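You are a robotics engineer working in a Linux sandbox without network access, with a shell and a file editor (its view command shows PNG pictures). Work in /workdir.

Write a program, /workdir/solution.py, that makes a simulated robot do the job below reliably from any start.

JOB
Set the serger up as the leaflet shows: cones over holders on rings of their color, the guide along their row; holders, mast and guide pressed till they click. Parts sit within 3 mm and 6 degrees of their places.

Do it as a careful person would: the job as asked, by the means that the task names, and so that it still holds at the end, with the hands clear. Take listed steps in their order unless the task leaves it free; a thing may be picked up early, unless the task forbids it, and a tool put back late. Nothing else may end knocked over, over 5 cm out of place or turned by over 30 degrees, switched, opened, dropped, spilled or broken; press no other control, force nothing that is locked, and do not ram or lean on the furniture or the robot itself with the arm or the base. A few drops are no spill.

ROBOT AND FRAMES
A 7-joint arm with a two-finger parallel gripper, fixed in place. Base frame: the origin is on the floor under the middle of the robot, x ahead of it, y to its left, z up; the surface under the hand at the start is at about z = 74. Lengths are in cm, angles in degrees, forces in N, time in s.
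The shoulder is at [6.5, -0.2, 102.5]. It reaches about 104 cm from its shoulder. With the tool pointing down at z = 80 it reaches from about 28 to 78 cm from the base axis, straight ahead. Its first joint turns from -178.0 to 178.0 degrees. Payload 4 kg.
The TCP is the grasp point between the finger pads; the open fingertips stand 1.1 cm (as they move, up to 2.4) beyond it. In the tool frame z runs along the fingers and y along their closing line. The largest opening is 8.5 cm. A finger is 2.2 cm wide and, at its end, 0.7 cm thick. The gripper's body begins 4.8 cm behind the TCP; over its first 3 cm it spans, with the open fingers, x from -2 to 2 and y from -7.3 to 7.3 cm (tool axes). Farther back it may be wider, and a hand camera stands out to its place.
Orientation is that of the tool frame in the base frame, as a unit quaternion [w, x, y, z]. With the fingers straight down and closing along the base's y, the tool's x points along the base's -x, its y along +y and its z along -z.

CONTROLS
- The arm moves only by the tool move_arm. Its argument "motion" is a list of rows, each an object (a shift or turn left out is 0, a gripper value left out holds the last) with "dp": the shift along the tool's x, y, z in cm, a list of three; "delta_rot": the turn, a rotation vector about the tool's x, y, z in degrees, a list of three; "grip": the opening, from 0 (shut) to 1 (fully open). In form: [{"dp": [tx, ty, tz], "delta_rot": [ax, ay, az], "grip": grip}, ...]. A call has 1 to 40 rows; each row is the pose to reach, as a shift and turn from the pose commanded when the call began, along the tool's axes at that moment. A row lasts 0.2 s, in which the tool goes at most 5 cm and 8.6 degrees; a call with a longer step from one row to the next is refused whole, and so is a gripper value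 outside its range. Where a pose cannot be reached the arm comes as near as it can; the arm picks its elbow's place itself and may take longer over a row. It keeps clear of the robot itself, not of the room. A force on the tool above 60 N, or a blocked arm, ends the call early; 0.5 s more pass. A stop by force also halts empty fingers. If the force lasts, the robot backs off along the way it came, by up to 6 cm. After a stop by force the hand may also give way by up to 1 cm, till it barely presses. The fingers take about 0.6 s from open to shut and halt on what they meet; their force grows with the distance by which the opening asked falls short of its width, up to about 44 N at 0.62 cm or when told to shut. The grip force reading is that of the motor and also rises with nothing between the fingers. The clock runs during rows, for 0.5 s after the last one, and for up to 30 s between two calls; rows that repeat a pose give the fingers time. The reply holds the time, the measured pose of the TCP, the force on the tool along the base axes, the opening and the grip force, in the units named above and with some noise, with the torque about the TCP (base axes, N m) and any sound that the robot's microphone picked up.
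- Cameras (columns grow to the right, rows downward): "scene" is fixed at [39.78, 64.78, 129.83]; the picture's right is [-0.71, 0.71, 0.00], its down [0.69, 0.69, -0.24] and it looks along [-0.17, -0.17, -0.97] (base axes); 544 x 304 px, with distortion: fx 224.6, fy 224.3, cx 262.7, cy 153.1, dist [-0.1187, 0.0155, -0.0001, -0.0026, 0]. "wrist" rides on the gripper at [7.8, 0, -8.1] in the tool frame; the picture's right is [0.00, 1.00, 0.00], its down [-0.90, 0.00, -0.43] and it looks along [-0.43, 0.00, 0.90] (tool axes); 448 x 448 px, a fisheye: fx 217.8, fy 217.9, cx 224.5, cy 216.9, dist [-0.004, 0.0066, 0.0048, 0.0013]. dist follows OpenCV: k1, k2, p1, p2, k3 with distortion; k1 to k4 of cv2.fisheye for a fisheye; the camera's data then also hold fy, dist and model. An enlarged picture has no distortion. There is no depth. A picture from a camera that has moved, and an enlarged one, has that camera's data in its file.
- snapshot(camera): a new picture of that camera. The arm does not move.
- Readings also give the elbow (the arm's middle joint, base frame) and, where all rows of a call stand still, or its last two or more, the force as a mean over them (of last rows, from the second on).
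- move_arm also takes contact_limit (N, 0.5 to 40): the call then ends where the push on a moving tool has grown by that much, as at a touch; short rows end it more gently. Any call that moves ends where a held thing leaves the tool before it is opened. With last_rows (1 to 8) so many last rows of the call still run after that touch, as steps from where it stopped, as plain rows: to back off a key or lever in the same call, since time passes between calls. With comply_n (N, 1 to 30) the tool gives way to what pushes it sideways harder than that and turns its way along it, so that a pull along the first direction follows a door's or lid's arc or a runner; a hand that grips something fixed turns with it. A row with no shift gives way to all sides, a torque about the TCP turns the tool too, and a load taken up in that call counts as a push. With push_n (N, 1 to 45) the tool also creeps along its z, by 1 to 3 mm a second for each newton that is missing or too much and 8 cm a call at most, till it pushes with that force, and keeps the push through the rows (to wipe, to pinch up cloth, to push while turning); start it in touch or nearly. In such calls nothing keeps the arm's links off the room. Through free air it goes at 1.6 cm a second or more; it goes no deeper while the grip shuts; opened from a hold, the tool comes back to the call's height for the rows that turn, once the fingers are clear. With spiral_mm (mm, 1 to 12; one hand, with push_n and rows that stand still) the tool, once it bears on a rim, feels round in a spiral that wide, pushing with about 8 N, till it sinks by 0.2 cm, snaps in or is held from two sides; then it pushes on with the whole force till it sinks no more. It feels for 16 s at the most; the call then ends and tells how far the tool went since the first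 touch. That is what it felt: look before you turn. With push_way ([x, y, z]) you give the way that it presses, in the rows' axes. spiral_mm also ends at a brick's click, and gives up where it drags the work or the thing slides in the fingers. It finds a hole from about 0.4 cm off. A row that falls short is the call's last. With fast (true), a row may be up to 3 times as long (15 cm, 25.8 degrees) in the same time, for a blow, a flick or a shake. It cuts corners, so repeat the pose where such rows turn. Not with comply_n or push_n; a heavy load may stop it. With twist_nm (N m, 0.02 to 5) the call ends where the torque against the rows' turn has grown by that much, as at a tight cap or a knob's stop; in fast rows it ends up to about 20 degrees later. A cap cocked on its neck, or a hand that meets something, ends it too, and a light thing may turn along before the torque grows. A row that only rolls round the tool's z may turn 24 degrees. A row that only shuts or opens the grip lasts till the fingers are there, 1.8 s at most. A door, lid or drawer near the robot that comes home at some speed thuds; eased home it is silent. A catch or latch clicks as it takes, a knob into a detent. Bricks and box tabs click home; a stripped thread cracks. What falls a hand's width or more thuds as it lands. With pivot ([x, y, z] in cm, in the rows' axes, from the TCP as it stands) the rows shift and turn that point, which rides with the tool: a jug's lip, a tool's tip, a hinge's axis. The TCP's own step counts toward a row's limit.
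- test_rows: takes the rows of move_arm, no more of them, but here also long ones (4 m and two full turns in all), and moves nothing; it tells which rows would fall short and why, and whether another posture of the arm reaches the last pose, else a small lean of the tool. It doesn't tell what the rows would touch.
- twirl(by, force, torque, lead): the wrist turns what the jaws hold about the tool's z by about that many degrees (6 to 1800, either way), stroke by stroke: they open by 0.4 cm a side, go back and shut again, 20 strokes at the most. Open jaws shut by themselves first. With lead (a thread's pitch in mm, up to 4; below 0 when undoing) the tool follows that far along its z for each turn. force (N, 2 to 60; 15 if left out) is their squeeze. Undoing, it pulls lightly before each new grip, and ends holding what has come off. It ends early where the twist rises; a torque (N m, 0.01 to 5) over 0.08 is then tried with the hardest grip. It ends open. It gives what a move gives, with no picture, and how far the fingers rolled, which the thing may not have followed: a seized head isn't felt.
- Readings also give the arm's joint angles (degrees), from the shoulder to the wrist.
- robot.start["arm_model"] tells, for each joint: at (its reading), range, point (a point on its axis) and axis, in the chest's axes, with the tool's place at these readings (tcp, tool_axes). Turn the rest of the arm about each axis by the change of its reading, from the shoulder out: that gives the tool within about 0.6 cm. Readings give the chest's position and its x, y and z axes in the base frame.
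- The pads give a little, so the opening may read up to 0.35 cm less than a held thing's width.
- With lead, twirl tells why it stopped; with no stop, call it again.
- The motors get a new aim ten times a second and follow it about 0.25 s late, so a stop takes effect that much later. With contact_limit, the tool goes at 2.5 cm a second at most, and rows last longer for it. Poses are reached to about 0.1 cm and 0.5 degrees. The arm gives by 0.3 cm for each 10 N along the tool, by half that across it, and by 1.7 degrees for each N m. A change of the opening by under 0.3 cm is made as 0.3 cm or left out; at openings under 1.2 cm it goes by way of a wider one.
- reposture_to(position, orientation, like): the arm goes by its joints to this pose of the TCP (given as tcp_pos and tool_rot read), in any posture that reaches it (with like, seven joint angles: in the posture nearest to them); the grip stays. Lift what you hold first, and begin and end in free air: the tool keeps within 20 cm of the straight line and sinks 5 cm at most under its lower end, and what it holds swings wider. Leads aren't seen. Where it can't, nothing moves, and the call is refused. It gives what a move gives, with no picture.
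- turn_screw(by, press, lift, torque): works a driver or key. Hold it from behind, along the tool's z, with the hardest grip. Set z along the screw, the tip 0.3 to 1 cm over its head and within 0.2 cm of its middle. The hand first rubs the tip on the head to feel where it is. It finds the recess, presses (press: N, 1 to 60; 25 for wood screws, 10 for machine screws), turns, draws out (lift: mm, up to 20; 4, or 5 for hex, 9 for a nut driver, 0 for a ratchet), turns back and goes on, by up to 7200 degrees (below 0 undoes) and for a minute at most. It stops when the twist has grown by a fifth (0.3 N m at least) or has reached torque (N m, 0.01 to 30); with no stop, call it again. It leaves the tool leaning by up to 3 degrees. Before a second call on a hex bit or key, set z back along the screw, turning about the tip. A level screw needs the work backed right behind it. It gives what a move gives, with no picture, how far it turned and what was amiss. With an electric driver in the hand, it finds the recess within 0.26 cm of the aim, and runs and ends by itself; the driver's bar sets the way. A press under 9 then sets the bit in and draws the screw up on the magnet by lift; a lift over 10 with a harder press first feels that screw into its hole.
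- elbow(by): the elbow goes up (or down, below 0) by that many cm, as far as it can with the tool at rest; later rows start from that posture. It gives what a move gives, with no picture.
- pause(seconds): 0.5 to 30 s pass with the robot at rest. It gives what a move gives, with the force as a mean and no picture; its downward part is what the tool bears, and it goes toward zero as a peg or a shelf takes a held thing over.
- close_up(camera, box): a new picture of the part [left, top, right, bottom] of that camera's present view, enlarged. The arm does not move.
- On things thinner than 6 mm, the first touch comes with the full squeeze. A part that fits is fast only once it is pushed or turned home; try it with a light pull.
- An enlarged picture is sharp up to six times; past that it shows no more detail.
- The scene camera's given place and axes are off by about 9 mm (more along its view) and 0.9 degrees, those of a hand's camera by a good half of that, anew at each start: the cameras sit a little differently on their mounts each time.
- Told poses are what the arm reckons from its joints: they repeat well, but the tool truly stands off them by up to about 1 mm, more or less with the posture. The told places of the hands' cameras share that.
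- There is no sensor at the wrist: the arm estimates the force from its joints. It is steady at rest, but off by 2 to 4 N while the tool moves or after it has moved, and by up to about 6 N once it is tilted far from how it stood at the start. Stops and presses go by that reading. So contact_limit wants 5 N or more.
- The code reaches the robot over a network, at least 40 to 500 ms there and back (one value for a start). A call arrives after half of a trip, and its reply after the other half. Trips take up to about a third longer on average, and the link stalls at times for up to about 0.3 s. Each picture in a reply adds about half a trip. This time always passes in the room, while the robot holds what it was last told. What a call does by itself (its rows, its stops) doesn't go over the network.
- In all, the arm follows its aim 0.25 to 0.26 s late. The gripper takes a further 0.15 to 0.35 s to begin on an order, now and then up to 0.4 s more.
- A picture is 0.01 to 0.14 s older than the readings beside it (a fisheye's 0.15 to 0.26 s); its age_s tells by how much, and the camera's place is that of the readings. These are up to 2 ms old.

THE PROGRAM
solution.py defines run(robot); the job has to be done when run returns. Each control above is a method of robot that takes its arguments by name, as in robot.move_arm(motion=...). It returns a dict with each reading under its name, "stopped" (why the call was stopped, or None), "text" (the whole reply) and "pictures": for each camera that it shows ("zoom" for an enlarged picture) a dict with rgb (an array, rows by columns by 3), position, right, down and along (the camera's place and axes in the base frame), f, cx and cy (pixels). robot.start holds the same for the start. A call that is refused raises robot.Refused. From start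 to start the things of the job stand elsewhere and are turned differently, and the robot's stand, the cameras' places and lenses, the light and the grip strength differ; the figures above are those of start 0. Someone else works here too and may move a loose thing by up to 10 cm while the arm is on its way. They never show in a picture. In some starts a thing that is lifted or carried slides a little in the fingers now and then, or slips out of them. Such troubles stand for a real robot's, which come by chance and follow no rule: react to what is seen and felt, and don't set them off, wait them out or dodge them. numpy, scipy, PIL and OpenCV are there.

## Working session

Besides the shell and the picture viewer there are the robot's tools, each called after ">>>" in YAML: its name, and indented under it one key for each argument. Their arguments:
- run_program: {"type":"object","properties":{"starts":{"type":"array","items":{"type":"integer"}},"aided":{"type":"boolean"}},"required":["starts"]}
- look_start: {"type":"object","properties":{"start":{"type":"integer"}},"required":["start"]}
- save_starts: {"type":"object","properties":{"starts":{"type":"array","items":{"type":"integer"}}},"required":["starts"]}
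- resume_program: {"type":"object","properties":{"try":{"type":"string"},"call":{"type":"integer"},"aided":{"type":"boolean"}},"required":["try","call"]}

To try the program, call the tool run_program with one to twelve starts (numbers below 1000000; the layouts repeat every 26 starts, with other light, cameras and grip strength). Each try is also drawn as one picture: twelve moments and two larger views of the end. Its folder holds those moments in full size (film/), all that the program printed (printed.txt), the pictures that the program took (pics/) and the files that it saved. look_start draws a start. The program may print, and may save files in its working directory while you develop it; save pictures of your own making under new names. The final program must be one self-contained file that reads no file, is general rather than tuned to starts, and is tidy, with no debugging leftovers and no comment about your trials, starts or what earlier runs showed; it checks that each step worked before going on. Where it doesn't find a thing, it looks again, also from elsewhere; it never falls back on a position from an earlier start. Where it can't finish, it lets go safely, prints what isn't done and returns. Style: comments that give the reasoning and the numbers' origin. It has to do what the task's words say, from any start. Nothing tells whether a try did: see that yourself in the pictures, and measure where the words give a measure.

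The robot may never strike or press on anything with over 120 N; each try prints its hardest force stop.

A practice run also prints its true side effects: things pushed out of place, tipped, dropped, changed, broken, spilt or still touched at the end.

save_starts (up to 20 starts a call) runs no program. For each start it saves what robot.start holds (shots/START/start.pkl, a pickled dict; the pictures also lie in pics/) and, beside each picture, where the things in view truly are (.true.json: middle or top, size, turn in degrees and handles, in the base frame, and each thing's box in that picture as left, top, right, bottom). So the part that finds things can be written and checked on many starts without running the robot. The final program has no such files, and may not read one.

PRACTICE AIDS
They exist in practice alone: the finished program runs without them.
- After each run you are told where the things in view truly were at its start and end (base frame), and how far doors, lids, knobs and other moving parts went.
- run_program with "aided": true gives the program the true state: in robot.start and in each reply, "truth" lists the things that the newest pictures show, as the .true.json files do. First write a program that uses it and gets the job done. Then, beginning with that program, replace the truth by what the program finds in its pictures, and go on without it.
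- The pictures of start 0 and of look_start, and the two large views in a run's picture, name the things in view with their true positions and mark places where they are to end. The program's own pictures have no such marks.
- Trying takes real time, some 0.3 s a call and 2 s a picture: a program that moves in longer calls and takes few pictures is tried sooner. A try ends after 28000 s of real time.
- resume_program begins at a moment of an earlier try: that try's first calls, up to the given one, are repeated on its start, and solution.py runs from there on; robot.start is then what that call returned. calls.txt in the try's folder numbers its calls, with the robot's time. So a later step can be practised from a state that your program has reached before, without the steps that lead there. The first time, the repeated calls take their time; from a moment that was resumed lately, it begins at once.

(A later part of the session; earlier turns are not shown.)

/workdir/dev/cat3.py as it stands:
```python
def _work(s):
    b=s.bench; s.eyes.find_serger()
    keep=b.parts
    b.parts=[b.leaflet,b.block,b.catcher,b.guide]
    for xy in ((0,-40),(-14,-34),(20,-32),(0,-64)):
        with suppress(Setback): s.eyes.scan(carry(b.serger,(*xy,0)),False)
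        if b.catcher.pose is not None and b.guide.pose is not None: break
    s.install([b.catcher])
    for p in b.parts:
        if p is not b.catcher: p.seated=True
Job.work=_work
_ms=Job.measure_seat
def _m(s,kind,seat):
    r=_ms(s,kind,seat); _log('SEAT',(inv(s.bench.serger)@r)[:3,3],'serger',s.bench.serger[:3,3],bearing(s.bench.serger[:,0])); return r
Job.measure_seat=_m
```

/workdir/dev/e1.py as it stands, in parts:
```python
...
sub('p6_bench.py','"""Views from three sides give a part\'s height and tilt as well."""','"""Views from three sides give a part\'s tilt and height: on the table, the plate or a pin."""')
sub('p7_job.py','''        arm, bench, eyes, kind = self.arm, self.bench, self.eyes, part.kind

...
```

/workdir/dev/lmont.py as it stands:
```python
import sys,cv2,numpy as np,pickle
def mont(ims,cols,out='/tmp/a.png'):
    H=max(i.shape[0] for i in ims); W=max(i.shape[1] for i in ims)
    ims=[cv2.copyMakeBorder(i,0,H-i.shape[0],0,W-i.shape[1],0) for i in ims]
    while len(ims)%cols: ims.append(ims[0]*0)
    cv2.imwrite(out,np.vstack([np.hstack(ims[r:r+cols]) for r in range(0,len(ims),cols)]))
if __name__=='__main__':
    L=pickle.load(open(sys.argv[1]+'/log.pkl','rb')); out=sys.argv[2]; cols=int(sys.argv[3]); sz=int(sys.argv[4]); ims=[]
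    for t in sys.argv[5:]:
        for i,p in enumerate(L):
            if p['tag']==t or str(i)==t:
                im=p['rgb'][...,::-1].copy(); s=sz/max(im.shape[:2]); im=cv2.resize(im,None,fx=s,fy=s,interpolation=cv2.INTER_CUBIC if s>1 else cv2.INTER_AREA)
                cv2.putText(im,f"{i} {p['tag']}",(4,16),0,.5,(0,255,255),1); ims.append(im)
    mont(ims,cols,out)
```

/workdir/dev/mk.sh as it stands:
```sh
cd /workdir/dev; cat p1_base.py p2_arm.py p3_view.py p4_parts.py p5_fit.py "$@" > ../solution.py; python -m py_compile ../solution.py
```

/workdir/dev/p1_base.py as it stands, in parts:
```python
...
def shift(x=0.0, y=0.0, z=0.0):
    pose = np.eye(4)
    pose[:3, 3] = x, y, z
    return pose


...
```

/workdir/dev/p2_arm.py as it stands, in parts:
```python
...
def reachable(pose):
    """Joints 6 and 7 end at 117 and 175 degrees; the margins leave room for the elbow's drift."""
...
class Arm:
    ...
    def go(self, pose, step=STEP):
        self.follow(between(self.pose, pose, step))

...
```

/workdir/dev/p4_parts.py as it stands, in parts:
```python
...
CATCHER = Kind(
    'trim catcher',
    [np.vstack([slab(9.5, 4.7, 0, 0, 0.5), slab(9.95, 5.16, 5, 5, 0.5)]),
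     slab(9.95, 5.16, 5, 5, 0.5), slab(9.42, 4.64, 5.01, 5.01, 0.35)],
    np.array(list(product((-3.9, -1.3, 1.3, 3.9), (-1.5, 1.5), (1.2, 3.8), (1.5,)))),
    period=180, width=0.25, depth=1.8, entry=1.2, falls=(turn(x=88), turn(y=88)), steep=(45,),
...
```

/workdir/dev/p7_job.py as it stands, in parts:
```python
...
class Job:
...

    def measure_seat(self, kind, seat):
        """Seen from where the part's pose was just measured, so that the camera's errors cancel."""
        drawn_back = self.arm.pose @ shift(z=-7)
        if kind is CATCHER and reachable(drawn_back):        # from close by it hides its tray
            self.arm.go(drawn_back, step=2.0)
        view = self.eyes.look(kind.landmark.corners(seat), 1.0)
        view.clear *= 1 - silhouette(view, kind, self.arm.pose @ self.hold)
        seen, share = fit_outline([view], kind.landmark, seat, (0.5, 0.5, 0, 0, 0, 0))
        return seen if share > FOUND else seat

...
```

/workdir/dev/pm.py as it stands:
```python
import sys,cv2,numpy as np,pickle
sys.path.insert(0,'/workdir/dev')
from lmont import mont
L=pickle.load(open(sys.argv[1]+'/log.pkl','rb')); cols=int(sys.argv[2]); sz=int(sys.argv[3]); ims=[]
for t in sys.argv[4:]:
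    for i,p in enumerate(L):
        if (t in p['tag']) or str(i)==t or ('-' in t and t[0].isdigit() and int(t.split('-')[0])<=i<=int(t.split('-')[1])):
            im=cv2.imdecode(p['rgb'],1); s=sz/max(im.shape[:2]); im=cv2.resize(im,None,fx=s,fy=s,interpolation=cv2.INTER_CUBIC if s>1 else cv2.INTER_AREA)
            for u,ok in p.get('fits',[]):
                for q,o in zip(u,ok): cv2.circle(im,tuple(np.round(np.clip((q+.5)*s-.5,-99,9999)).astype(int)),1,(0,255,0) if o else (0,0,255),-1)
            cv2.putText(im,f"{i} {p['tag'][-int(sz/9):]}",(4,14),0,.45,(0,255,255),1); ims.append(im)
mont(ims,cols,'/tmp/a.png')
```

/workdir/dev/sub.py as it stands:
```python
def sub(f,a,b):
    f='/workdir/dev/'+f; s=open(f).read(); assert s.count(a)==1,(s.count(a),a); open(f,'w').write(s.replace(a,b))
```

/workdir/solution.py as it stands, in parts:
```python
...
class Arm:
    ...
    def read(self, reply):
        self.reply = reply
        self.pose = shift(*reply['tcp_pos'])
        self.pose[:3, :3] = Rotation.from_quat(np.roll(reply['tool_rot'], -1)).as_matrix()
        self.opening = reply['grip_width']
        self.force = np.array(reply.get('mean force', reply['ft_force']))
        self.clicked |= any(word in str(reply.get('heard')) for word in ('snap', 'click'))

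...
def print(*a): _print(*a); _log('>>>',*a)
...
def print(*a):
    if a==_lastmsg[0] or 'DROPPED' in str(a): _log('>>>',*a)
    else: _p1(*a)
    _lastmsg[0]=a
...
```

>>> run_program:
  starts: [1,4,7,12,15]
  aided: true

```text
start 1: the program ran to its end; ended at 304 s after 124 calls; force stops 0; side effects: none; picture: runs/056_start1/film.png
truly, at the start (base frame, cm): serger cone middle [40.2, 24.3, 79.6], turned -55.0 degrees; serger cone middle [67.7, 36.5, 79.6], turned 62.0 degrees; serger cone middle [42.0, 43.1, 79.6], turned 38.0 degrees; serger cone middle [54.4, 36.4, 79.6], turned -39.0 degrees; trim catcher middle [53.2, -51.1, 76.5], turned 37.0 degrees; cone holder middle [46.1, 9.8, 76.0], turned 124.0 degrees; cone holder middle [51.5, 20.1, 76.0], turned -15.0 degrees; cone holder middle [61.0, 11.2, 76.0], turned 38.0 degrees; cone holder middle [71.3, 9.5, 76.0], turned -147.0 degrees; thread mast middle [63.1, 24.5, 87.0], turned -95.0 degrees; thread guide middle [50.3, -34.9, 75.2], turned 0.0 degrees
truly, at the end (base frame, cm): serger cone middle [40.2, 24.3, 79.6], turned -55.0 degrees; serger cone middle [67.7, 36.5, 79.6], turned 62.0 degrees; serger cone middle [42.0, 43.1, 79.6], turned 38.0 degrees; serger cone middle [54.4, 36.4, 79.6], turned -39.0 degrees; trim catcher middle [48.3, -25.5, 77.5], turned 0.0 degrees; cone holder middle [46.1, 9.8, 76.0], turned 124.0 degrees; cone holder middle [51.5, 20.1, 76.0], turned -15.0 degrees; cone holder middle [61.0, 11.2, 76.0], turned 38.0 degrees; cone holder middle [71.3, 9.5, 76.0], turned -147.0 degrees; thread mast middle [63.1, 24.5, 87.0], turned -95.0 degrees; thread guide middle [50.3, -34.9, 75.2], turned 0.0 degrees
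The serger is set up.

start 4: the program ran to its end; ended at 331 s after 131 calls; force stops 0; side effects: none; picture: runs/056_start4/film.png
truly, at the start (base frame, cm): serger cone middle [48.6, 46.4, 79.6], turned 168.0 degrees; serger cone middle [36.1, 51.3, 79.6], turned 159.0 degrees; serger cone middle [35.7, 40.9, 79.6], turned 62.0 degrees; serger cone middle [64.4, 52.9, 79.6], turned 177.0 degrees; trim catcher middle [46.4, -22.1, 76.5], turned 130.0 degrees; cone holder middle [51.5, 25.5, 76.0], turned 139.0 degrees; cone holder middle [38.3, 24.4, 76.0], turned -15.0 degrees; cone holder middle [53.6, 37.1, 76.0], turned -96.0 degrees; cone holder middle [66.5, 30.0, 76.0], turned -108.0 degrees; thread mast middle [64.1, 41.7, 87.0], turned -96.0 degrees; thread guide middle [62.5, -22.2, 75.2], turned 112.0 degrees
truly, at the end (base frame, cm): serger cone middle [48.6, 46.4, 79.6], turned 168.0 degrees; serger cone middle [36.1, 51.3, 79.6], turned 159.0 degrees; serger cone middle [35.7, 40.9, 79.6], turned 62.0 degrees; serger cone middle [64.4, 52.9, 79.6], turned 177.0 degrees; trim catcher middle [43.4, -10.7, 77.5], turned 180.0 degrees; cone holder middle [51.5, 25.5, 76.0], turned 139.0 degrees; cone holder middle [38.3, 24.4, 76.0], turned -15.0 degrees; cone holder middle [53.6, 37.1, 76.0], turned -96.0 degrees; cone holder middle [66.5, 30.0, 76.0], turned -108.0 degrees; thread mast middle [64.1, 41.7, 87.0], turned -96.0 degrees; thread guide middle [62.5, -22.2, 75.2], turned 112.0 degrees
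The serger is set up.

start 7: the program ran to its end; ended at 190 s after 86 calls; force stops 0; side effects: none; picture: runs/056_start7/film.png
truly, at the start (base frame, cm): serger cone middle [58.0, 53.4, 79.6], turned -15.0 degrees; serger cone middle [34.2, 44.9, 79.6], turned -23.0 degrees; serger cone middle [48.1, 43.3, 79.6], turned 94.0 degrees; serger cone middle [40.9, 35.0, 79.6], turned 2.0 degrees; trim catcher middle [38.8, -32.2, 76.5], turned -129.0 degrees; cone holder middle [33.9, 23.7, 76.0], turned 129.0 degrees; cone holder middle [47.4, 26.6, 76.0], turned 9.0 degrees; cone holder middle [51.0, 18.1, 76.0], turned 3.0 degrees; cone holder middle [60.3, 19.4, 76.0], turned 37.0 degrees; thread mast middle [57.9, 32.2, 87.0], turned -67.0 degrees; thread guide middle [49.6, -21.5, 75.2], turned 12.0 degrees; mast block middle [57.9, 32.2, 75.7], turned -67.0 degrees
truly, at the end (base frame, cm): serger cone middle [58.0, 53.4, 79.6], turned -15.0 degrees; serger cone middle [34.2, 44.9, 79.6], turned -23.0 degrees; serger cone middle [48.1, 43.3, 79.6], turned 94.0 degrees; serger cone middle [40.9, 35.0, 79.6], turned 2.0 degrees; trim catcher middle [43.4, -15.6, 77.5], turned -180.0 degrees; cone holder middle [33.9, 23.7, 76.0], turned 129.0 degrees; cone holder middle [47.4, 26.6, 76.0], turned 9.0 degrees; cone holder middle [51.0, 18.1, 76.0], turned 3.0 degrees; cone holder middle [60.3, 19.4, 76.0], turned 37.0 degrees; thread mast middle [57.9, 32.2, 87.0], turned -67.0 degrees; thread guide middle [49.6, -21.5, 75.2], turned 12.0 degrees
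The serger is set up.

start 12: the program ran to its end; ended at 523 s after 184 calls; force stops 0; side effects: none; picture: runs/056_start12/film.png
truly, at the start (base frame, cm): serger cone middle [51.8, 43.1, 79.6], turned -104.0 degrees; serger cone middle [39.9, 61.1, 79.6], turned 62.0 degrees; serger cone middle [57.0, 66.8, 79.6], turned -71.0 degrees; serger cone middle [63.8, 34.9, 79.6], turned -174.0 degrees; cone holder middle [39.9, 47.9, 76.0], turned 151.0 degrees; cone holder middle [49.7, 35.1, 76.0], turned -89.0 degrees; cone holder middle [43.5, 27.1, 76.0], turned -158.0 degrees; cone holder middle [77.3, 19.8, 76.0], turned 24.0 degrees; thread mast middle [59.4, 55.2, 87.0], turned -116.0 degrees; thread guide middle [52.8, -20.3, 75.2], turned 148.0 degrees
truly, at the end (base frame, cm): serger cone middle [51.8, 43.1, 79.6], turned -104.0 degrees; serger cone middle [39.9, 61.1, 79.6], turned 62.0 degrees; serger cone middle [57.0, 66.8, 79.6], turned -71.0 degrees; serger cone middle [63.8, 34.9, 79.6], turned -174.0 degrees; trim catcher middle [48.3, -5.7, 77.5], turned 0.0 degrees; cone holder middle [39.9, 47.9, 76.0], turned 151.0 degrees; cone holder middle [49.7, 35.1, 76.0], turned -89.0 degrees; cone holder middle [43.5, 27.1, 76.0], turned -158.0 degrees; cone holder middle [77.3, 19.8, 76.0], turned 24.0 degrees; thread mast middle [59.4, 55.2, 87.0], turned -116.0 degrees; thread guide middle [52.7, -21.1, 75.2], turned 145.0 degrees
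trim catcher: it slipped out of the fingers
The serger is set up.

start 15: the program ran to its end; ended at 196 s after 94 calls; force stops 0; side effects: none; picture: runs/056_start15/film.png
truly, at the start (base frame, cm): serger cone middle [46.4, 37.5, 79.6], turned -87.0 degrees; serger cone middle [38.2, 41.5, 79.6], turned -86.0 degrees; serger cone middle [36.3, 28.3, 79.6], turned -79.0 degrees; serger cone middle [51.6, 52.1, 79.6], turned 39.0 degrees; trim catcher middle [65.9, -27.7, 76.5], turned 73.0 degrees; cone holder middle [70.7, 24.5, 76.0], turned 100.0 degrees; cone holder middle [47.7, 64.1, 76.0], turned 36.0 degrees; cone holder middle [70.7, 15.4, 76.0], turned -123.0 degrees; cone holder middle [47.0, 26.7, 76.0], turned -20.0 degrees; thread mast middle [59.7, 41.3, 87.0], turned -81.0 degrees; thread guide middle [68.3, -11.5, 75.2], turned -169.0 degrees; mast block middle [59.7, 41.3, 75.7], turned -81.0 degrees
truly, at the end (base frame, cm): serger cone middle [46.4, 37.5, 79.6], turned -87.0 degrees; serger cone middle [38.2, 41.5, 79.6], turned -86.0 degrees; serger cone middle [36.3, 28.3, 79.6], turned -79.0 degrees; serger cone middle [51.6, 52.1, 79.6], turned 39.0 degrees; trim catcher middle [43.4, -10.7, 77.5], turned 0.0 degrees; cone holder middle [70.7, 24.5, 76.0], turned 100.0 degrees; cone holder middle [47.7, 64.1, 76.0], turned 36.0 degrees; cone holder middle [70.7, 15.4, 76.0], turned -123.0 degrees; cone holder middle [47.0, 26.7, 76.0], turned -20.0 degrees; thread mast middle [59.7, 41.3, 87.0], turned -81.0 degrees; thread guide middle [68.3, -11.5, 75.2], turned -169.0 degrees
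The serger is set up.
```

```bash
cd /workdir && tail -32 runs/056_start1/log.txt | grep -v " pic " | sed 's/_work>_inst>install>//' | cut -c1-190; for s in 055_start116 055_start119 055_start127 056_start4 056_start7 056_start12 056_start15; do echo "== $s"; grep -E "miss trim|fit tray" runs/$s/log.txt | cut -c1-170; grep -B1 "miss trim" runs/$s/log.txt | grep -o "truth off.*"; done
```

```text
     fit trim catcher 0.86 at [ -3.18 -52.17   6.02] tilt 0.0 moved [0.01 0.09 0.  ] [-0.  0.  0.] truth off [-0.13 -0.04  0.03] tilt 0
     fit trim catcher 0.86 at [ -3.17 -52.16   6.04] tilt 0.0 moved [ 0.01  0.09 -0.01] [-0. -0.  0.] truth off [-0.13 -0.03  0.04] tilt 0
     fit trim catcher 0.87 at [ -3.18 -52.15   6.03] tilt 0.2 moved [ 0.01  0.09 -0.01] [-0.  -0.2  0. ] truth off [-0.13 -0.03  0.03] tilt 0
  #108 282s seat>_carry>carry_over p[54.9, -38.27, 90.92] a[-31.4, 36.1, 3.2] F[-0.2, -0.9, -0.7] w0.29 f33 j3=-34  
  #109 285s seat>_carry>carry_over p[47.87, -28.02, 84.79] a[-1.8, 36.4, 3.2] F[-1.0, -1.3, 0.3] w0.29 f34 j3=-54  
     fit trim catcher 0.79 at [ -8.01 -26.68   5.64] tilt 0.2 moved [ 0.01 -0.01 -0.  ] [-0. -0.  0.] truth off [ 0.06 -0.05  0.05] tilt 0
     fit trim catcher 0.80 at [ -8.04 -26.68   5.65] tilt 0.4 moved [-0.02 -0.01 -0.02] [ 0.  -0.6  0. ] truth off [ 0.05 -0.05  0.05] tilt 0
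     fit trim catcher 0.81 at [ -8.06 -26.68   5.65] tilt 0.7 moved [-0.02 -0.01 -0.03] [ 0.  -0.9  0. ] truth off [ 0.05 -0.05  0.06] tilt 0
  #111 287s seat>measure_seat>go p[43.71, -28.27, 90.41] a[-1.9, 36.4, 3.2] F[0.0, -0.9, 1.8] w0.29 f33 j3=-72  
     fit tray 0.00 at [ -8.  -26.7   1. ] tilt 0.0 moved [0. 0. 0.] [ 0.  0. -0.] 
  #113 290s seat>enter>line_up>go p[47.9, -28.03, 81.98] a[-1.9, 36.4, 3.2] F[-0.3, 0.6, 2.7] w0.29 f34 j3=-45  
  #114 292s seat>enter>feel p[47.93, -27.98, 80.44] a[-1.8, 36.4, 3.2] F[0.5, -2.0, 1.3] w0.29 f34 j3=-41 {'contact_limit': 7.0} 
     fit trim catcher 0.77 at [ -7.95 -26.65   1.29] tilt 0.2 moved [-0.    0.01 -0.  ] [ 0. -0.  0.] truth off [ 0.02 -0.12 -0.  ] tilt 0
     fit trim catcher 0.77 at [ -8.   -26.64   1.3 ] tilt 0.5 moved [-0.04  0.01 -0.03] [ 0.  -0.7  0. ] truth off [ 0.   -0.11  0.  ] tilt 0
     fit trim catcher 0.75 at [ -8.01 -26.64   1.29] tilt 0.8 moved [-0.05  0.   -0.03] [ 0. -1.  0.] truth off [ 0.   -0.11 -0.  ] tilt 0
  #116 294s seat>line_up>go p[47.93, -28.15, 80.57] a[-1.7, 36.0, 3.0] F[0.8, -1.2, 0.9] w0.29 f34 j3=-41  
  #117 295s seat>line_up>settle p[47.88, -28.07, 80.58] a[-1.7, 36.0, 3.0] F[0.3, -0.9, 0.8] w0.29 f34 j3=-41  
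  #118 296s seat>line_up>settle p[47.93, -27.91, 80.57] a[-1.8, 36.0, 2.9] F[0.3, -0.3, 1.0] w0.29 f34 j3=-40  
  #119 297s seat>line_up>settle p[47.89, -28.08, 80.55] a[-1.7, 36.0, 3.0] F[0.0, -0.3, 2.2] w0.29 f34 j3=-41  
  #120 298s seat>line_up>settle p[47.92, -27.94, 80.57] a[-1.8, 36.0, 2.9] F[0.2, -0.9, 2.2] w0.29 f34 j3=-40  
  #121 299s seat>lower>feel p[48.01, -28.0, 80.19] a[-1.6, 36.2, 2.8] F[-1.7, 0.6, 5.8] w0.29 f34 j3=-39 {'contact_limit': 7.0} 
  #122 301s seat>let_go>grip p[47.99, -27.98, 80.19] a[-1.5, 36.3, 2.8] F[-0.3, 0.5, 1.7] w1.61 f0 j3=-39  
  #123 303s seat>let_go>go p[47.99, -27.96, 88.94] a[-1.5, 36.2, 2.7] F[0.0, -2.1, 1.2] w1.61 f0 j3=-64  
     fit trim catcher 0.72 at [ -7.95 -26.65   1.  ] tilt 0.3 moved [0.05 0.05 0.  ] [-0.3  0.  -0.1] truth off [ 0.02 -0.1   0.01] tilt 0
     miss trim catcher [-0.05 -0.05  0.  ] 0.3
>>> The serger is set up.
cpu 113
== 055_start116
     fit tray 0.79 at [ -7.97 -26.93   1.  ] tilt 0.0 moved [ 0.03 -0.23  0.  ] [0. 0. 0.] 
     miss trim catcher [ 0.21  0.06 -0.11] 0.3
     miss trim catcher [ 0.21  0.06 -0.11] 0.3
     fit tray 0.78 at [ -8.02 -26.98   1.  ] tilt 0.0 moved [-0.02 -0.28  0.  ] [0. 0. 0.] 
     miss trim catcher [-0.01 -0.02 -0.07] 0.1
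truth off [-0.01 -0.23 -0.11] tilt 0
truth off [ 0.03 -0.17 -0.06] tilt 0
== 055_start119
     fit tray 0.74 at [ -7.96 -26.86   1.  ] tilt 0.0 moved [ 0.04 -0.16  0.  ] [ 0.  0. -0.] 
     miss trim catcher [ 0.2   0.13 -0.  ] 1.0
     miss trim catcher [ 0.2   0.13 -0.  ] 1.0
     fit tray 0.81 at [ -8.07 -26.94   1.  ] tilt 0.0 moved [-0.07 -0.24  0.  ] [ 0.  0. -0.] 
     miss trim catcher [-0.04  0.   -0.03] 0.3
truth off [ 0.13 -0.05  0.  ] tilt 0
truth off [-0.04 -0.12 -0.02] tilt 0
== 055_start127
     fit tray 0.76 at [ -7.93 -26.66   1.  ] tilt 0.0 moved [0.07 0.04 0.  ] [0. 0. 0.] 
     miss trim catcher [ 0.24  0.18 -0.03] 0.3
     miss trim catcher [ 0.24  0.18 -0.03] 0.3
     fit tray 0.79 at [ -7.9  -26.71   1.  ] tilt 0.0 moved [ 0.1  -0.01  0.  ] [0. 0. 0.] 
     miss trim catcher [-0.05  0.06  0.  ] 0.7
truth off [-0.11 -0.07 -0.02] tilt 0
truth off [-0.08 -0.07  0.01] tilt 0
== 056_start4
     fit tray 0.75 at [ -7.95 -26.73   1.  ] tilt 0.0 moved [ 0.05 -0.03  0.  ] [0. 0. 0.] 
     miss trim catcher [ 0.02  0.03 -0.04] 0.6
truth off [-0.18 -0.13 -0.03] tilt 0
== 056_start7
     fit tray 0.73 at [ -8.17 -26.71   1.  ] tilt 0.0 moved [-0.17 -0.01  0.  ] [0. 0. 0.] 
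     miss trim catcher [ 0.1  -0.01  0.01] 0.2
truth off [-0.03 -0.17  0.02] tilt 0
== 056_start12
     fit tray 0.75 at [ -7.97 -26.85   1.  ] tilt 0.0 moved [ 0.03 -0.15  0.  ] [0. 0. 0.] 
     miss trim catcher [ 0.01 -0.04 -0.06] 0.3
truth off [-0.14 -0.14 -0.06] tilt 0
== 056_start15
     fit tray 0.86 at [ -8.02 -26.56   1.  ] tilt 0.0 moved [-0.02  0.14  0.  ] [0. 0. 0.] 
     miss trim catcher [ 0.06 -0.04  0.  ] 0.5
truth off [-0.05  0.11  0.01] tilt 0
```

```bash
cd /workdir/dev && python - <<'E'
import sys
sys.path.insert(0,'/workdir/dev')
from sub import sub
sub('p7_job.py','''    def measure_seat(self, kind, seat):
        """Seen from where the part's pose was just measured, so that the camera's errors cancel."""
        drawn_back = self.arm.pose @ shift(z=-7)
        if kind is CATCHER and reachable(drawn_back):        # from close by it hides its tray
            self.arm.go(drawn_back, step=2.0)
''','''    def uncover_tray(self):
        """The held catcher hides its tray, so it is drawn back; if held by a long wall, aside."""
        pose = self.arm.pose @ shift(z=-7)
        if abs(self.hold[1, 1]) > 0.7:
            pose = shift(*-10 * self.bench.serger[:3, 1]) @ self.arm.pose
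        if reachable(pose):
            self.arm.go(pose, step=2.0)

    def measure_seat(self, kind, seat):
        """Seen as the part was just seen in the fingers, so that the camera's errors cancel."""
        if kind is CATCHER:
            self.uncover_tray()
''')
E
(cat cat3.py; echo "CATCHER.holds=[(p,c*30) for p,c in CATCHER.holds]") > cat5.py; sh mk.sh p6_bench.py p7_job.py hook.py cat5.py
```

```text
(no output)
```

>>> run_program:
  starts: [1,116,122,125]
  aided: true

```text
start 1: the program ran to its end; ended at 94 s after 47 calls; force stops 0; side effects: none; picture: runs/057_start1/film.png
truly, at the start (base frame, cm): serger cone middle [40.2, 24.3, 79.6], turned -55.0 degrees; serger cone middle [67.7, 36.5, 79.6], turned 62.0 degrees; serger cone middle [42.0, 43.1, 79.6], turned 38.0 degrees; serger cone middle [54.4, 36.4, 79.6], turned -39.0 degrees; trim catcher middle [53.2, -51.1, 76.5], turned 37.0 degrees; cone holder middle [46.1, 9.8, 76.0], turned 124.0 degrees; cone holder middle [51.5, 20.1, 76.0], turned -15.0 degrees; cone holder middle [61.0, 11.2, 76.0], turned 38.0 degrees; cone holder middle [71.3, 9.5, 76.0], turned -147.0 degrees; thread mast middle [63.1, 24.5, 87.0], turned -95.0 degrees; thread guide middle [50.3, -34.9, 75.2], turned 0.0 degrees
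truly, at the end (base frame, cm): serger cone middle [40.2, 24.3, 79.6], turned -55.0 degrees; serger cone middle [67.7, 36.5, 79.6], turned 62.0 degrees; serger cone middle [42.0, 43.1, 79.6], turned 38.0 degrees; serger cone middle [54.4, 36.4, 79.6], turned -39.0 degrees; trim catcher middle [48.3, -25.6, 77.5], turned -180.0 degrees; cone holder middle [46.1, 9.8, 76.0], turned 124.0 degrees; cone holder middle [51.5, 20.1, 76.0], turned -15.0 degrees; cone holder middle [61.0, 11.2, 76.0], turned 38.0 degrees; cone holder middle [71.3, 9.5, 76.0], turned -147.0 degrees; thread mast middle [63.1, 24.5, 87.0], turned -95.0 degrees; thread guide middle [50.3, -34.9, 75.2], turned 0.0 degrees
The serger is set up.

start 116: the program ran to its end; ended at 84 s after 52 calls; force stops 0; side effects: none; picture: runs/057_start116/film.png
truly, at the start (base frame, cm): serger cone middle [51.8, 43.1, 79.6], turned -104.0 degrees; serger cone middle [39.9, 61.1, 79.6], turned 62.0 degrees; serger cone middle [57.0, 66.8, 79.6], turned -71.0 degrees; serger cone middle [63.8, 34.9, 79.6], turned -174.0 degrees; cone holder middle [39.9, 47.9, 76.0], turned 151.0 degrees; cone holder middle [49.7, 35.1, 76.0], turned -89.0 degrees; cone holder middle [43.5, 27.1, 76.0], turned -158.0 degrees; cone holder middle [77.3, 19.8, 76.0], turned 24.0 degrees; thread mast middle [59.4, 55.2, 87.0], turned -116.0 degrees; thread guide middle [52.8, -20.3, 75.2], turned 148.0 degrees; mast block middle [59.4, 55.2, 75.7], turned -116.0 degrees
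truly, at the end (base frame, cm): serger cone middle [51.8, 43.1, 79.6], turned -104.0 degrees; serger cone middle [39.9, 61.1, 79.6], turned 62.0 degrees; serger cone middle [57.0, 66.8, 79.6], turned -71.0 degrees; serger cone middle [63.8, 34.9, 79.6], turned -174.0 degrees; trim catcher middle [48.2, -5.8, 77.5], turned 0.0 degrees; cone holder middle [39.9, 47.9, 76.0], turned 151.0 degrees; cone holder middle [49.7, 35.1, 76.0], turned -89.0 degrees; cone holder middle [43.5, 27.1, 76.0], turned -158.0 degrees; cone holder middle [77.3, 19.8, 76.0], turned 24.0 degrees; thread mast middle [59.4, 55.2, 87.0], turned -116.0 degrees; thread guide middle [52.8, -20.3, 75.2], turned 148.0 degrees
The serger is set up.

start 122: the program ran to its end; ended at 106 s after 53 calls; force stops 0; side effects: none; picture: runs/057_start122/film.png
truly, at the start (base frame, cm): serger cone middle [17.5, 62.3, 79.6], turned -42.0 degrees; serger cone middle [-3.7, 65.9, 79.6], turned -119.0 degrees; serger cone middle [17.3, 43.1, 79.6], turned 80.0 degrees; serger cone middle [7.9, 74.4, 79.6], turned 156.0 degrees; trim catcher middle [64.3, -2.1, 76.5], turned 155.0 degrees; cone holder middle [6.3, 48.3, 76.0], turned 144.0 degrees; cone holder middle [23.8, 51.1, 76.0], turned 93.0 degrees; cone holder middle [17.2, 28.9, 76.0], turned 50.0 degrees; cone holder middle [36.0, 55.8, 76.0], turned 96.0 degrees; thread mast middle [23.6, 73.6, 87.0], turned -46.0 degrees
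truly, at the end (base frame, cm): serger cone middle [17.5, 62.3, 79.6], turned -42.0 degrees; serger cone middle [-3.7, 65.9, 79.6], turned -119.0 degrees; serger cone middle [17.3, 43.1, 79.6], turned 80.0 degrees; serger cone middle [7.9, 74.4, 79.6], turned 156.0 degrees; trim catcher middle [45.4, 15.9, 77.5], turned -135.0 degrees; cone holder middle [6.3, 48.3, 76.0], turned 144.0 degrees; cone holder middle [23.8, 51.1, 76.0], turned 93.0 degrees; cone holder middle [17.2, 28.9, 76.0], turned 50.0 degrees; cone holder middle [36.0, 55.8, 76.0], turned 96.0 degrees; thread mast middle [23.6, 73.6, 87.0], turned -46.0 degrees; thread guide middle [57.5, 19.1, 75.2], turned -132.0 degrees
The serger is set up.

start 125: the program ran to its end; ended at 93 s after 49 calls; force stops 0; side effects: none; picture: runs/057_start125/film.png
truly, at the start (base frame, cm): serger cone middle [63.6, -17.9, 79.6], turned -150.0 degrees; serger cone middle [54.4, 4.7, 79.6], turned 9.0 degrees; serger cone middle [41.2, -14.5, 79.6], turned 44.0 degrees; serger cone middle [72.4, -12.1, 79.6], turned -76.0 degrees; trim catcher middle [6.4, -66.1, 76.5], turned 109.0 degrees; cone holder middle [56.7, -45.1, 76.0], turned 151.0 degrees; cone holder middle [27.5, -20.4, 76.0], turned -121.0 degrees; cone holder middle [42.6, -24.7, 76.0], turned -150.0 degrees; cone holder middle [57.3, -28.0, 76.0], turned -135.0 degrees; thread mast middle [69.2, -27.4, 87.0], turned -127.0 degrees; thread guide middle [12.1, -55.9, 75.2], turned 140.0 degrees
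truly, at the end (base frame, cm): serger cone middle [63.6, -17.9, 79.6], turned -150.0 degrees; serger cone middle [54.4, 4.7, 79.6], turned 9.0 degrees; serger cone middle [41.2, -14.5, 79.6], turned 44.0 degrees; serger cone middle [72.4, -12.1, 79.6], turned -76.0 degrees; trim catcher middle [16.0, -45.2, 77.5], turned 135.0 degrees; cone holder middle [56.7, -45.1, 76.0], turned 151.0 degrees; cone holder middle [27.5, -20.4, 76.0], turned -121.0 degrees; cone holder middle [42.6, -24.7, 76.0], turned -150.0 degrees; cone holder middle [57.3, -28.0, 76.0], turned -135.0 degrees; thread mast middle [69.2, -27.4, 87.0], turned -127.0 degrees; thread guide middle [12.1, -55.9, 75.2], turned 140.0 degrees
The serger is set up.
```

```bash
cd /workdir && for d in runs/057_*; do echo "== $d"; grep -E "uncover|miss trim|fit tray|TOUCH" $d/log.txt | sed 's/_work>install>//' | cut -c1-170; done; python dev/pm.py runs/057_start1 4 400 $(grep " pic " runs/057_start1/log.txt | tail -4 | awk '{print $3}')
```

```text
== runs/057_start1
  #37 80s seat>_m>measure_seat>uncover_tray>go p[47.94, -37.98, 85.0] a[-1.9, 36.3, 3.1] F[-0.4, 0.0, -0.9] w0.29 f34 j3=-58  
     fit tray 0.71 at [ -8.05 -26.86   1.  ] tilt 0.0 moved [-0.05 -0.16  0.  ] [ 0.  0. -0.] 
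  #44 91s seat>lower>feel p[47.96, -28.06, 80.18] a[-1.2, 36.0, 2.9] F[0.7, -0.3, 2.2] w0.29 f33 j3=-41 {'contact_limit': 7.0} {'stopped': 'stopped in row 3: TOUCH'}
     miss trim catcher [-0.02 -0.01  0.01] 0.7
== runs/057_start116
  #35 64s seat>_m>measure_seat>uncover_tray>go p[48.76, -18.05, 84.79] a[1.3, -10.0, 2.5] F[1.0, 0.0, 0.7] w0.27 f30 j3=-12  
     fit tray 0.72 at [ -8.02 -26.88   1.  ] tilt 0.0 moved [-0.02 -0.18  0.  ] [0. 0. 0.] 
     miss trim catcher [-0.06  0.02 -0.07] 0.5
== runs/057_start122
  #38 84s seat>_m>measure_seat>uncover_tray>go p[54.08, 7.12, 84.73] a[44.3, 0.0, 2.5] F[-0.4, -0.5, -1.3] w0.29 f36 j3=22  
     fit tray 0.70 at [ -7.97 -26.68   1.  ] tilt 0.0 moved [0.01 0.04 0.  ] [ 0.  0. -0.] 
  #50 101s seat>lower>feel p[47.13, 14.21, 79.91] a[44.8, -0.1, 2.5] F[-0.5, -2.4, -0.5] w0.29 f35 j3=19 {'contact_limit': 7.0} {'stopped': 'stopped in row 3: TOUCH'}
     miss trim catcher [-0.06  0.13 -0.01] 0.4
== runs/057_start125
  #40 80s seat>_m>measure_seat>uncover_tray>go p[6.75, -53.64, 84.84] a[-47.2, 35.8, 3.0] F[-1.0, -1.4, 0.3] w0.3 f40 j3=-42  
     fit tray 0.69 at [ -7.77 -26.6    1.  ] tilt 0.0 moved [ 0.23 -0.1   0.  ] [ 0.  0. -0.] 
     miss trim catcher [ 0.03 -0.02  0.09] 0.3
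```

View /tmp/a.png

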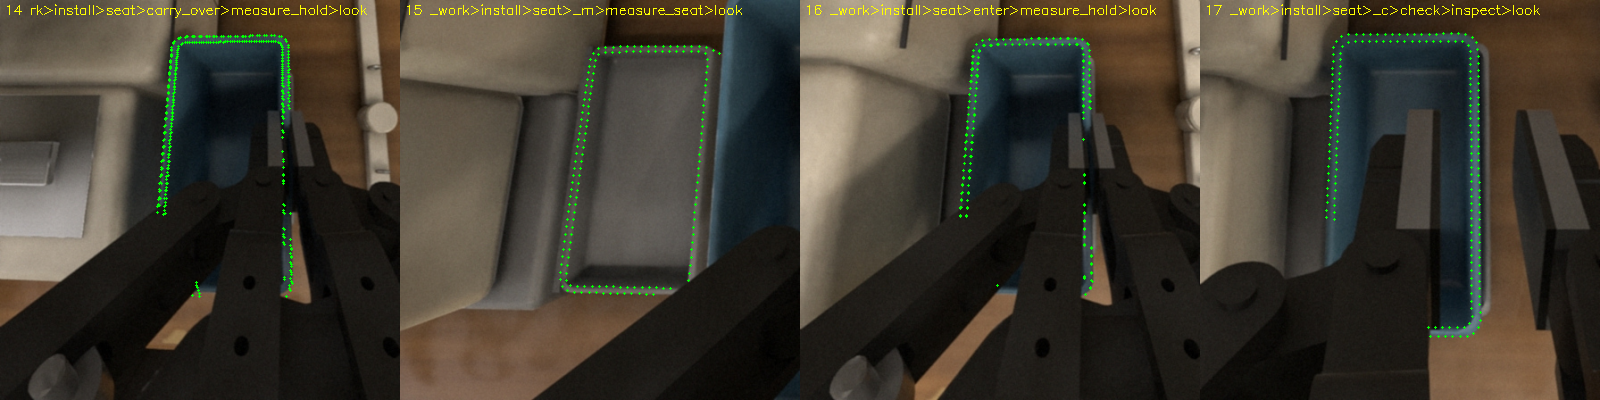

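```bash
cd /workdir && sh dev/mk.sh p6_bench.py p7_job.py && cp solution.py dev/final_v3.py && awk 'length>110{print FILENAME": "FNR": "length}' solution.py; grep -n -E "truth|pickle|open\(|DROP|_log" solution.py; tail -3 solution.py; md5sum solution.py
python - <<'E'
import ast,re
src=open('/workdir/solution.py').read(); t=ast.parse(src)
names=[n.name for n in ast.walk(t) if isinstance(n,(ast.FunctionDef,ast.ClassDef))]
names+=[x.id for n in t.body if isinstance(n,ast.Assign) for x in ast.walk(n.targets[0]) if isinstance(x,ast.Name)]
names+=[a.asname or a.name for n in t.body if isinstance(n,(ast.Import,ast.ImportFrom)) for a in n.names]
print('unused:',[n for n in names if len(re.findall(r'\b'+n+r'\b',src))<2])
E
```

```text
        print(f'Stopped: {reason}.')
    missing = [str(part) for part in job.bench.parts if part.kind.holds and not part.seated]
    print('Not in place: ' + ', '.join(missing) if missing else 'The serger is set up.')
ee6dcbe3bf51dc162795e0dc801c3f71  solution.py
unused: ['__str__']
```

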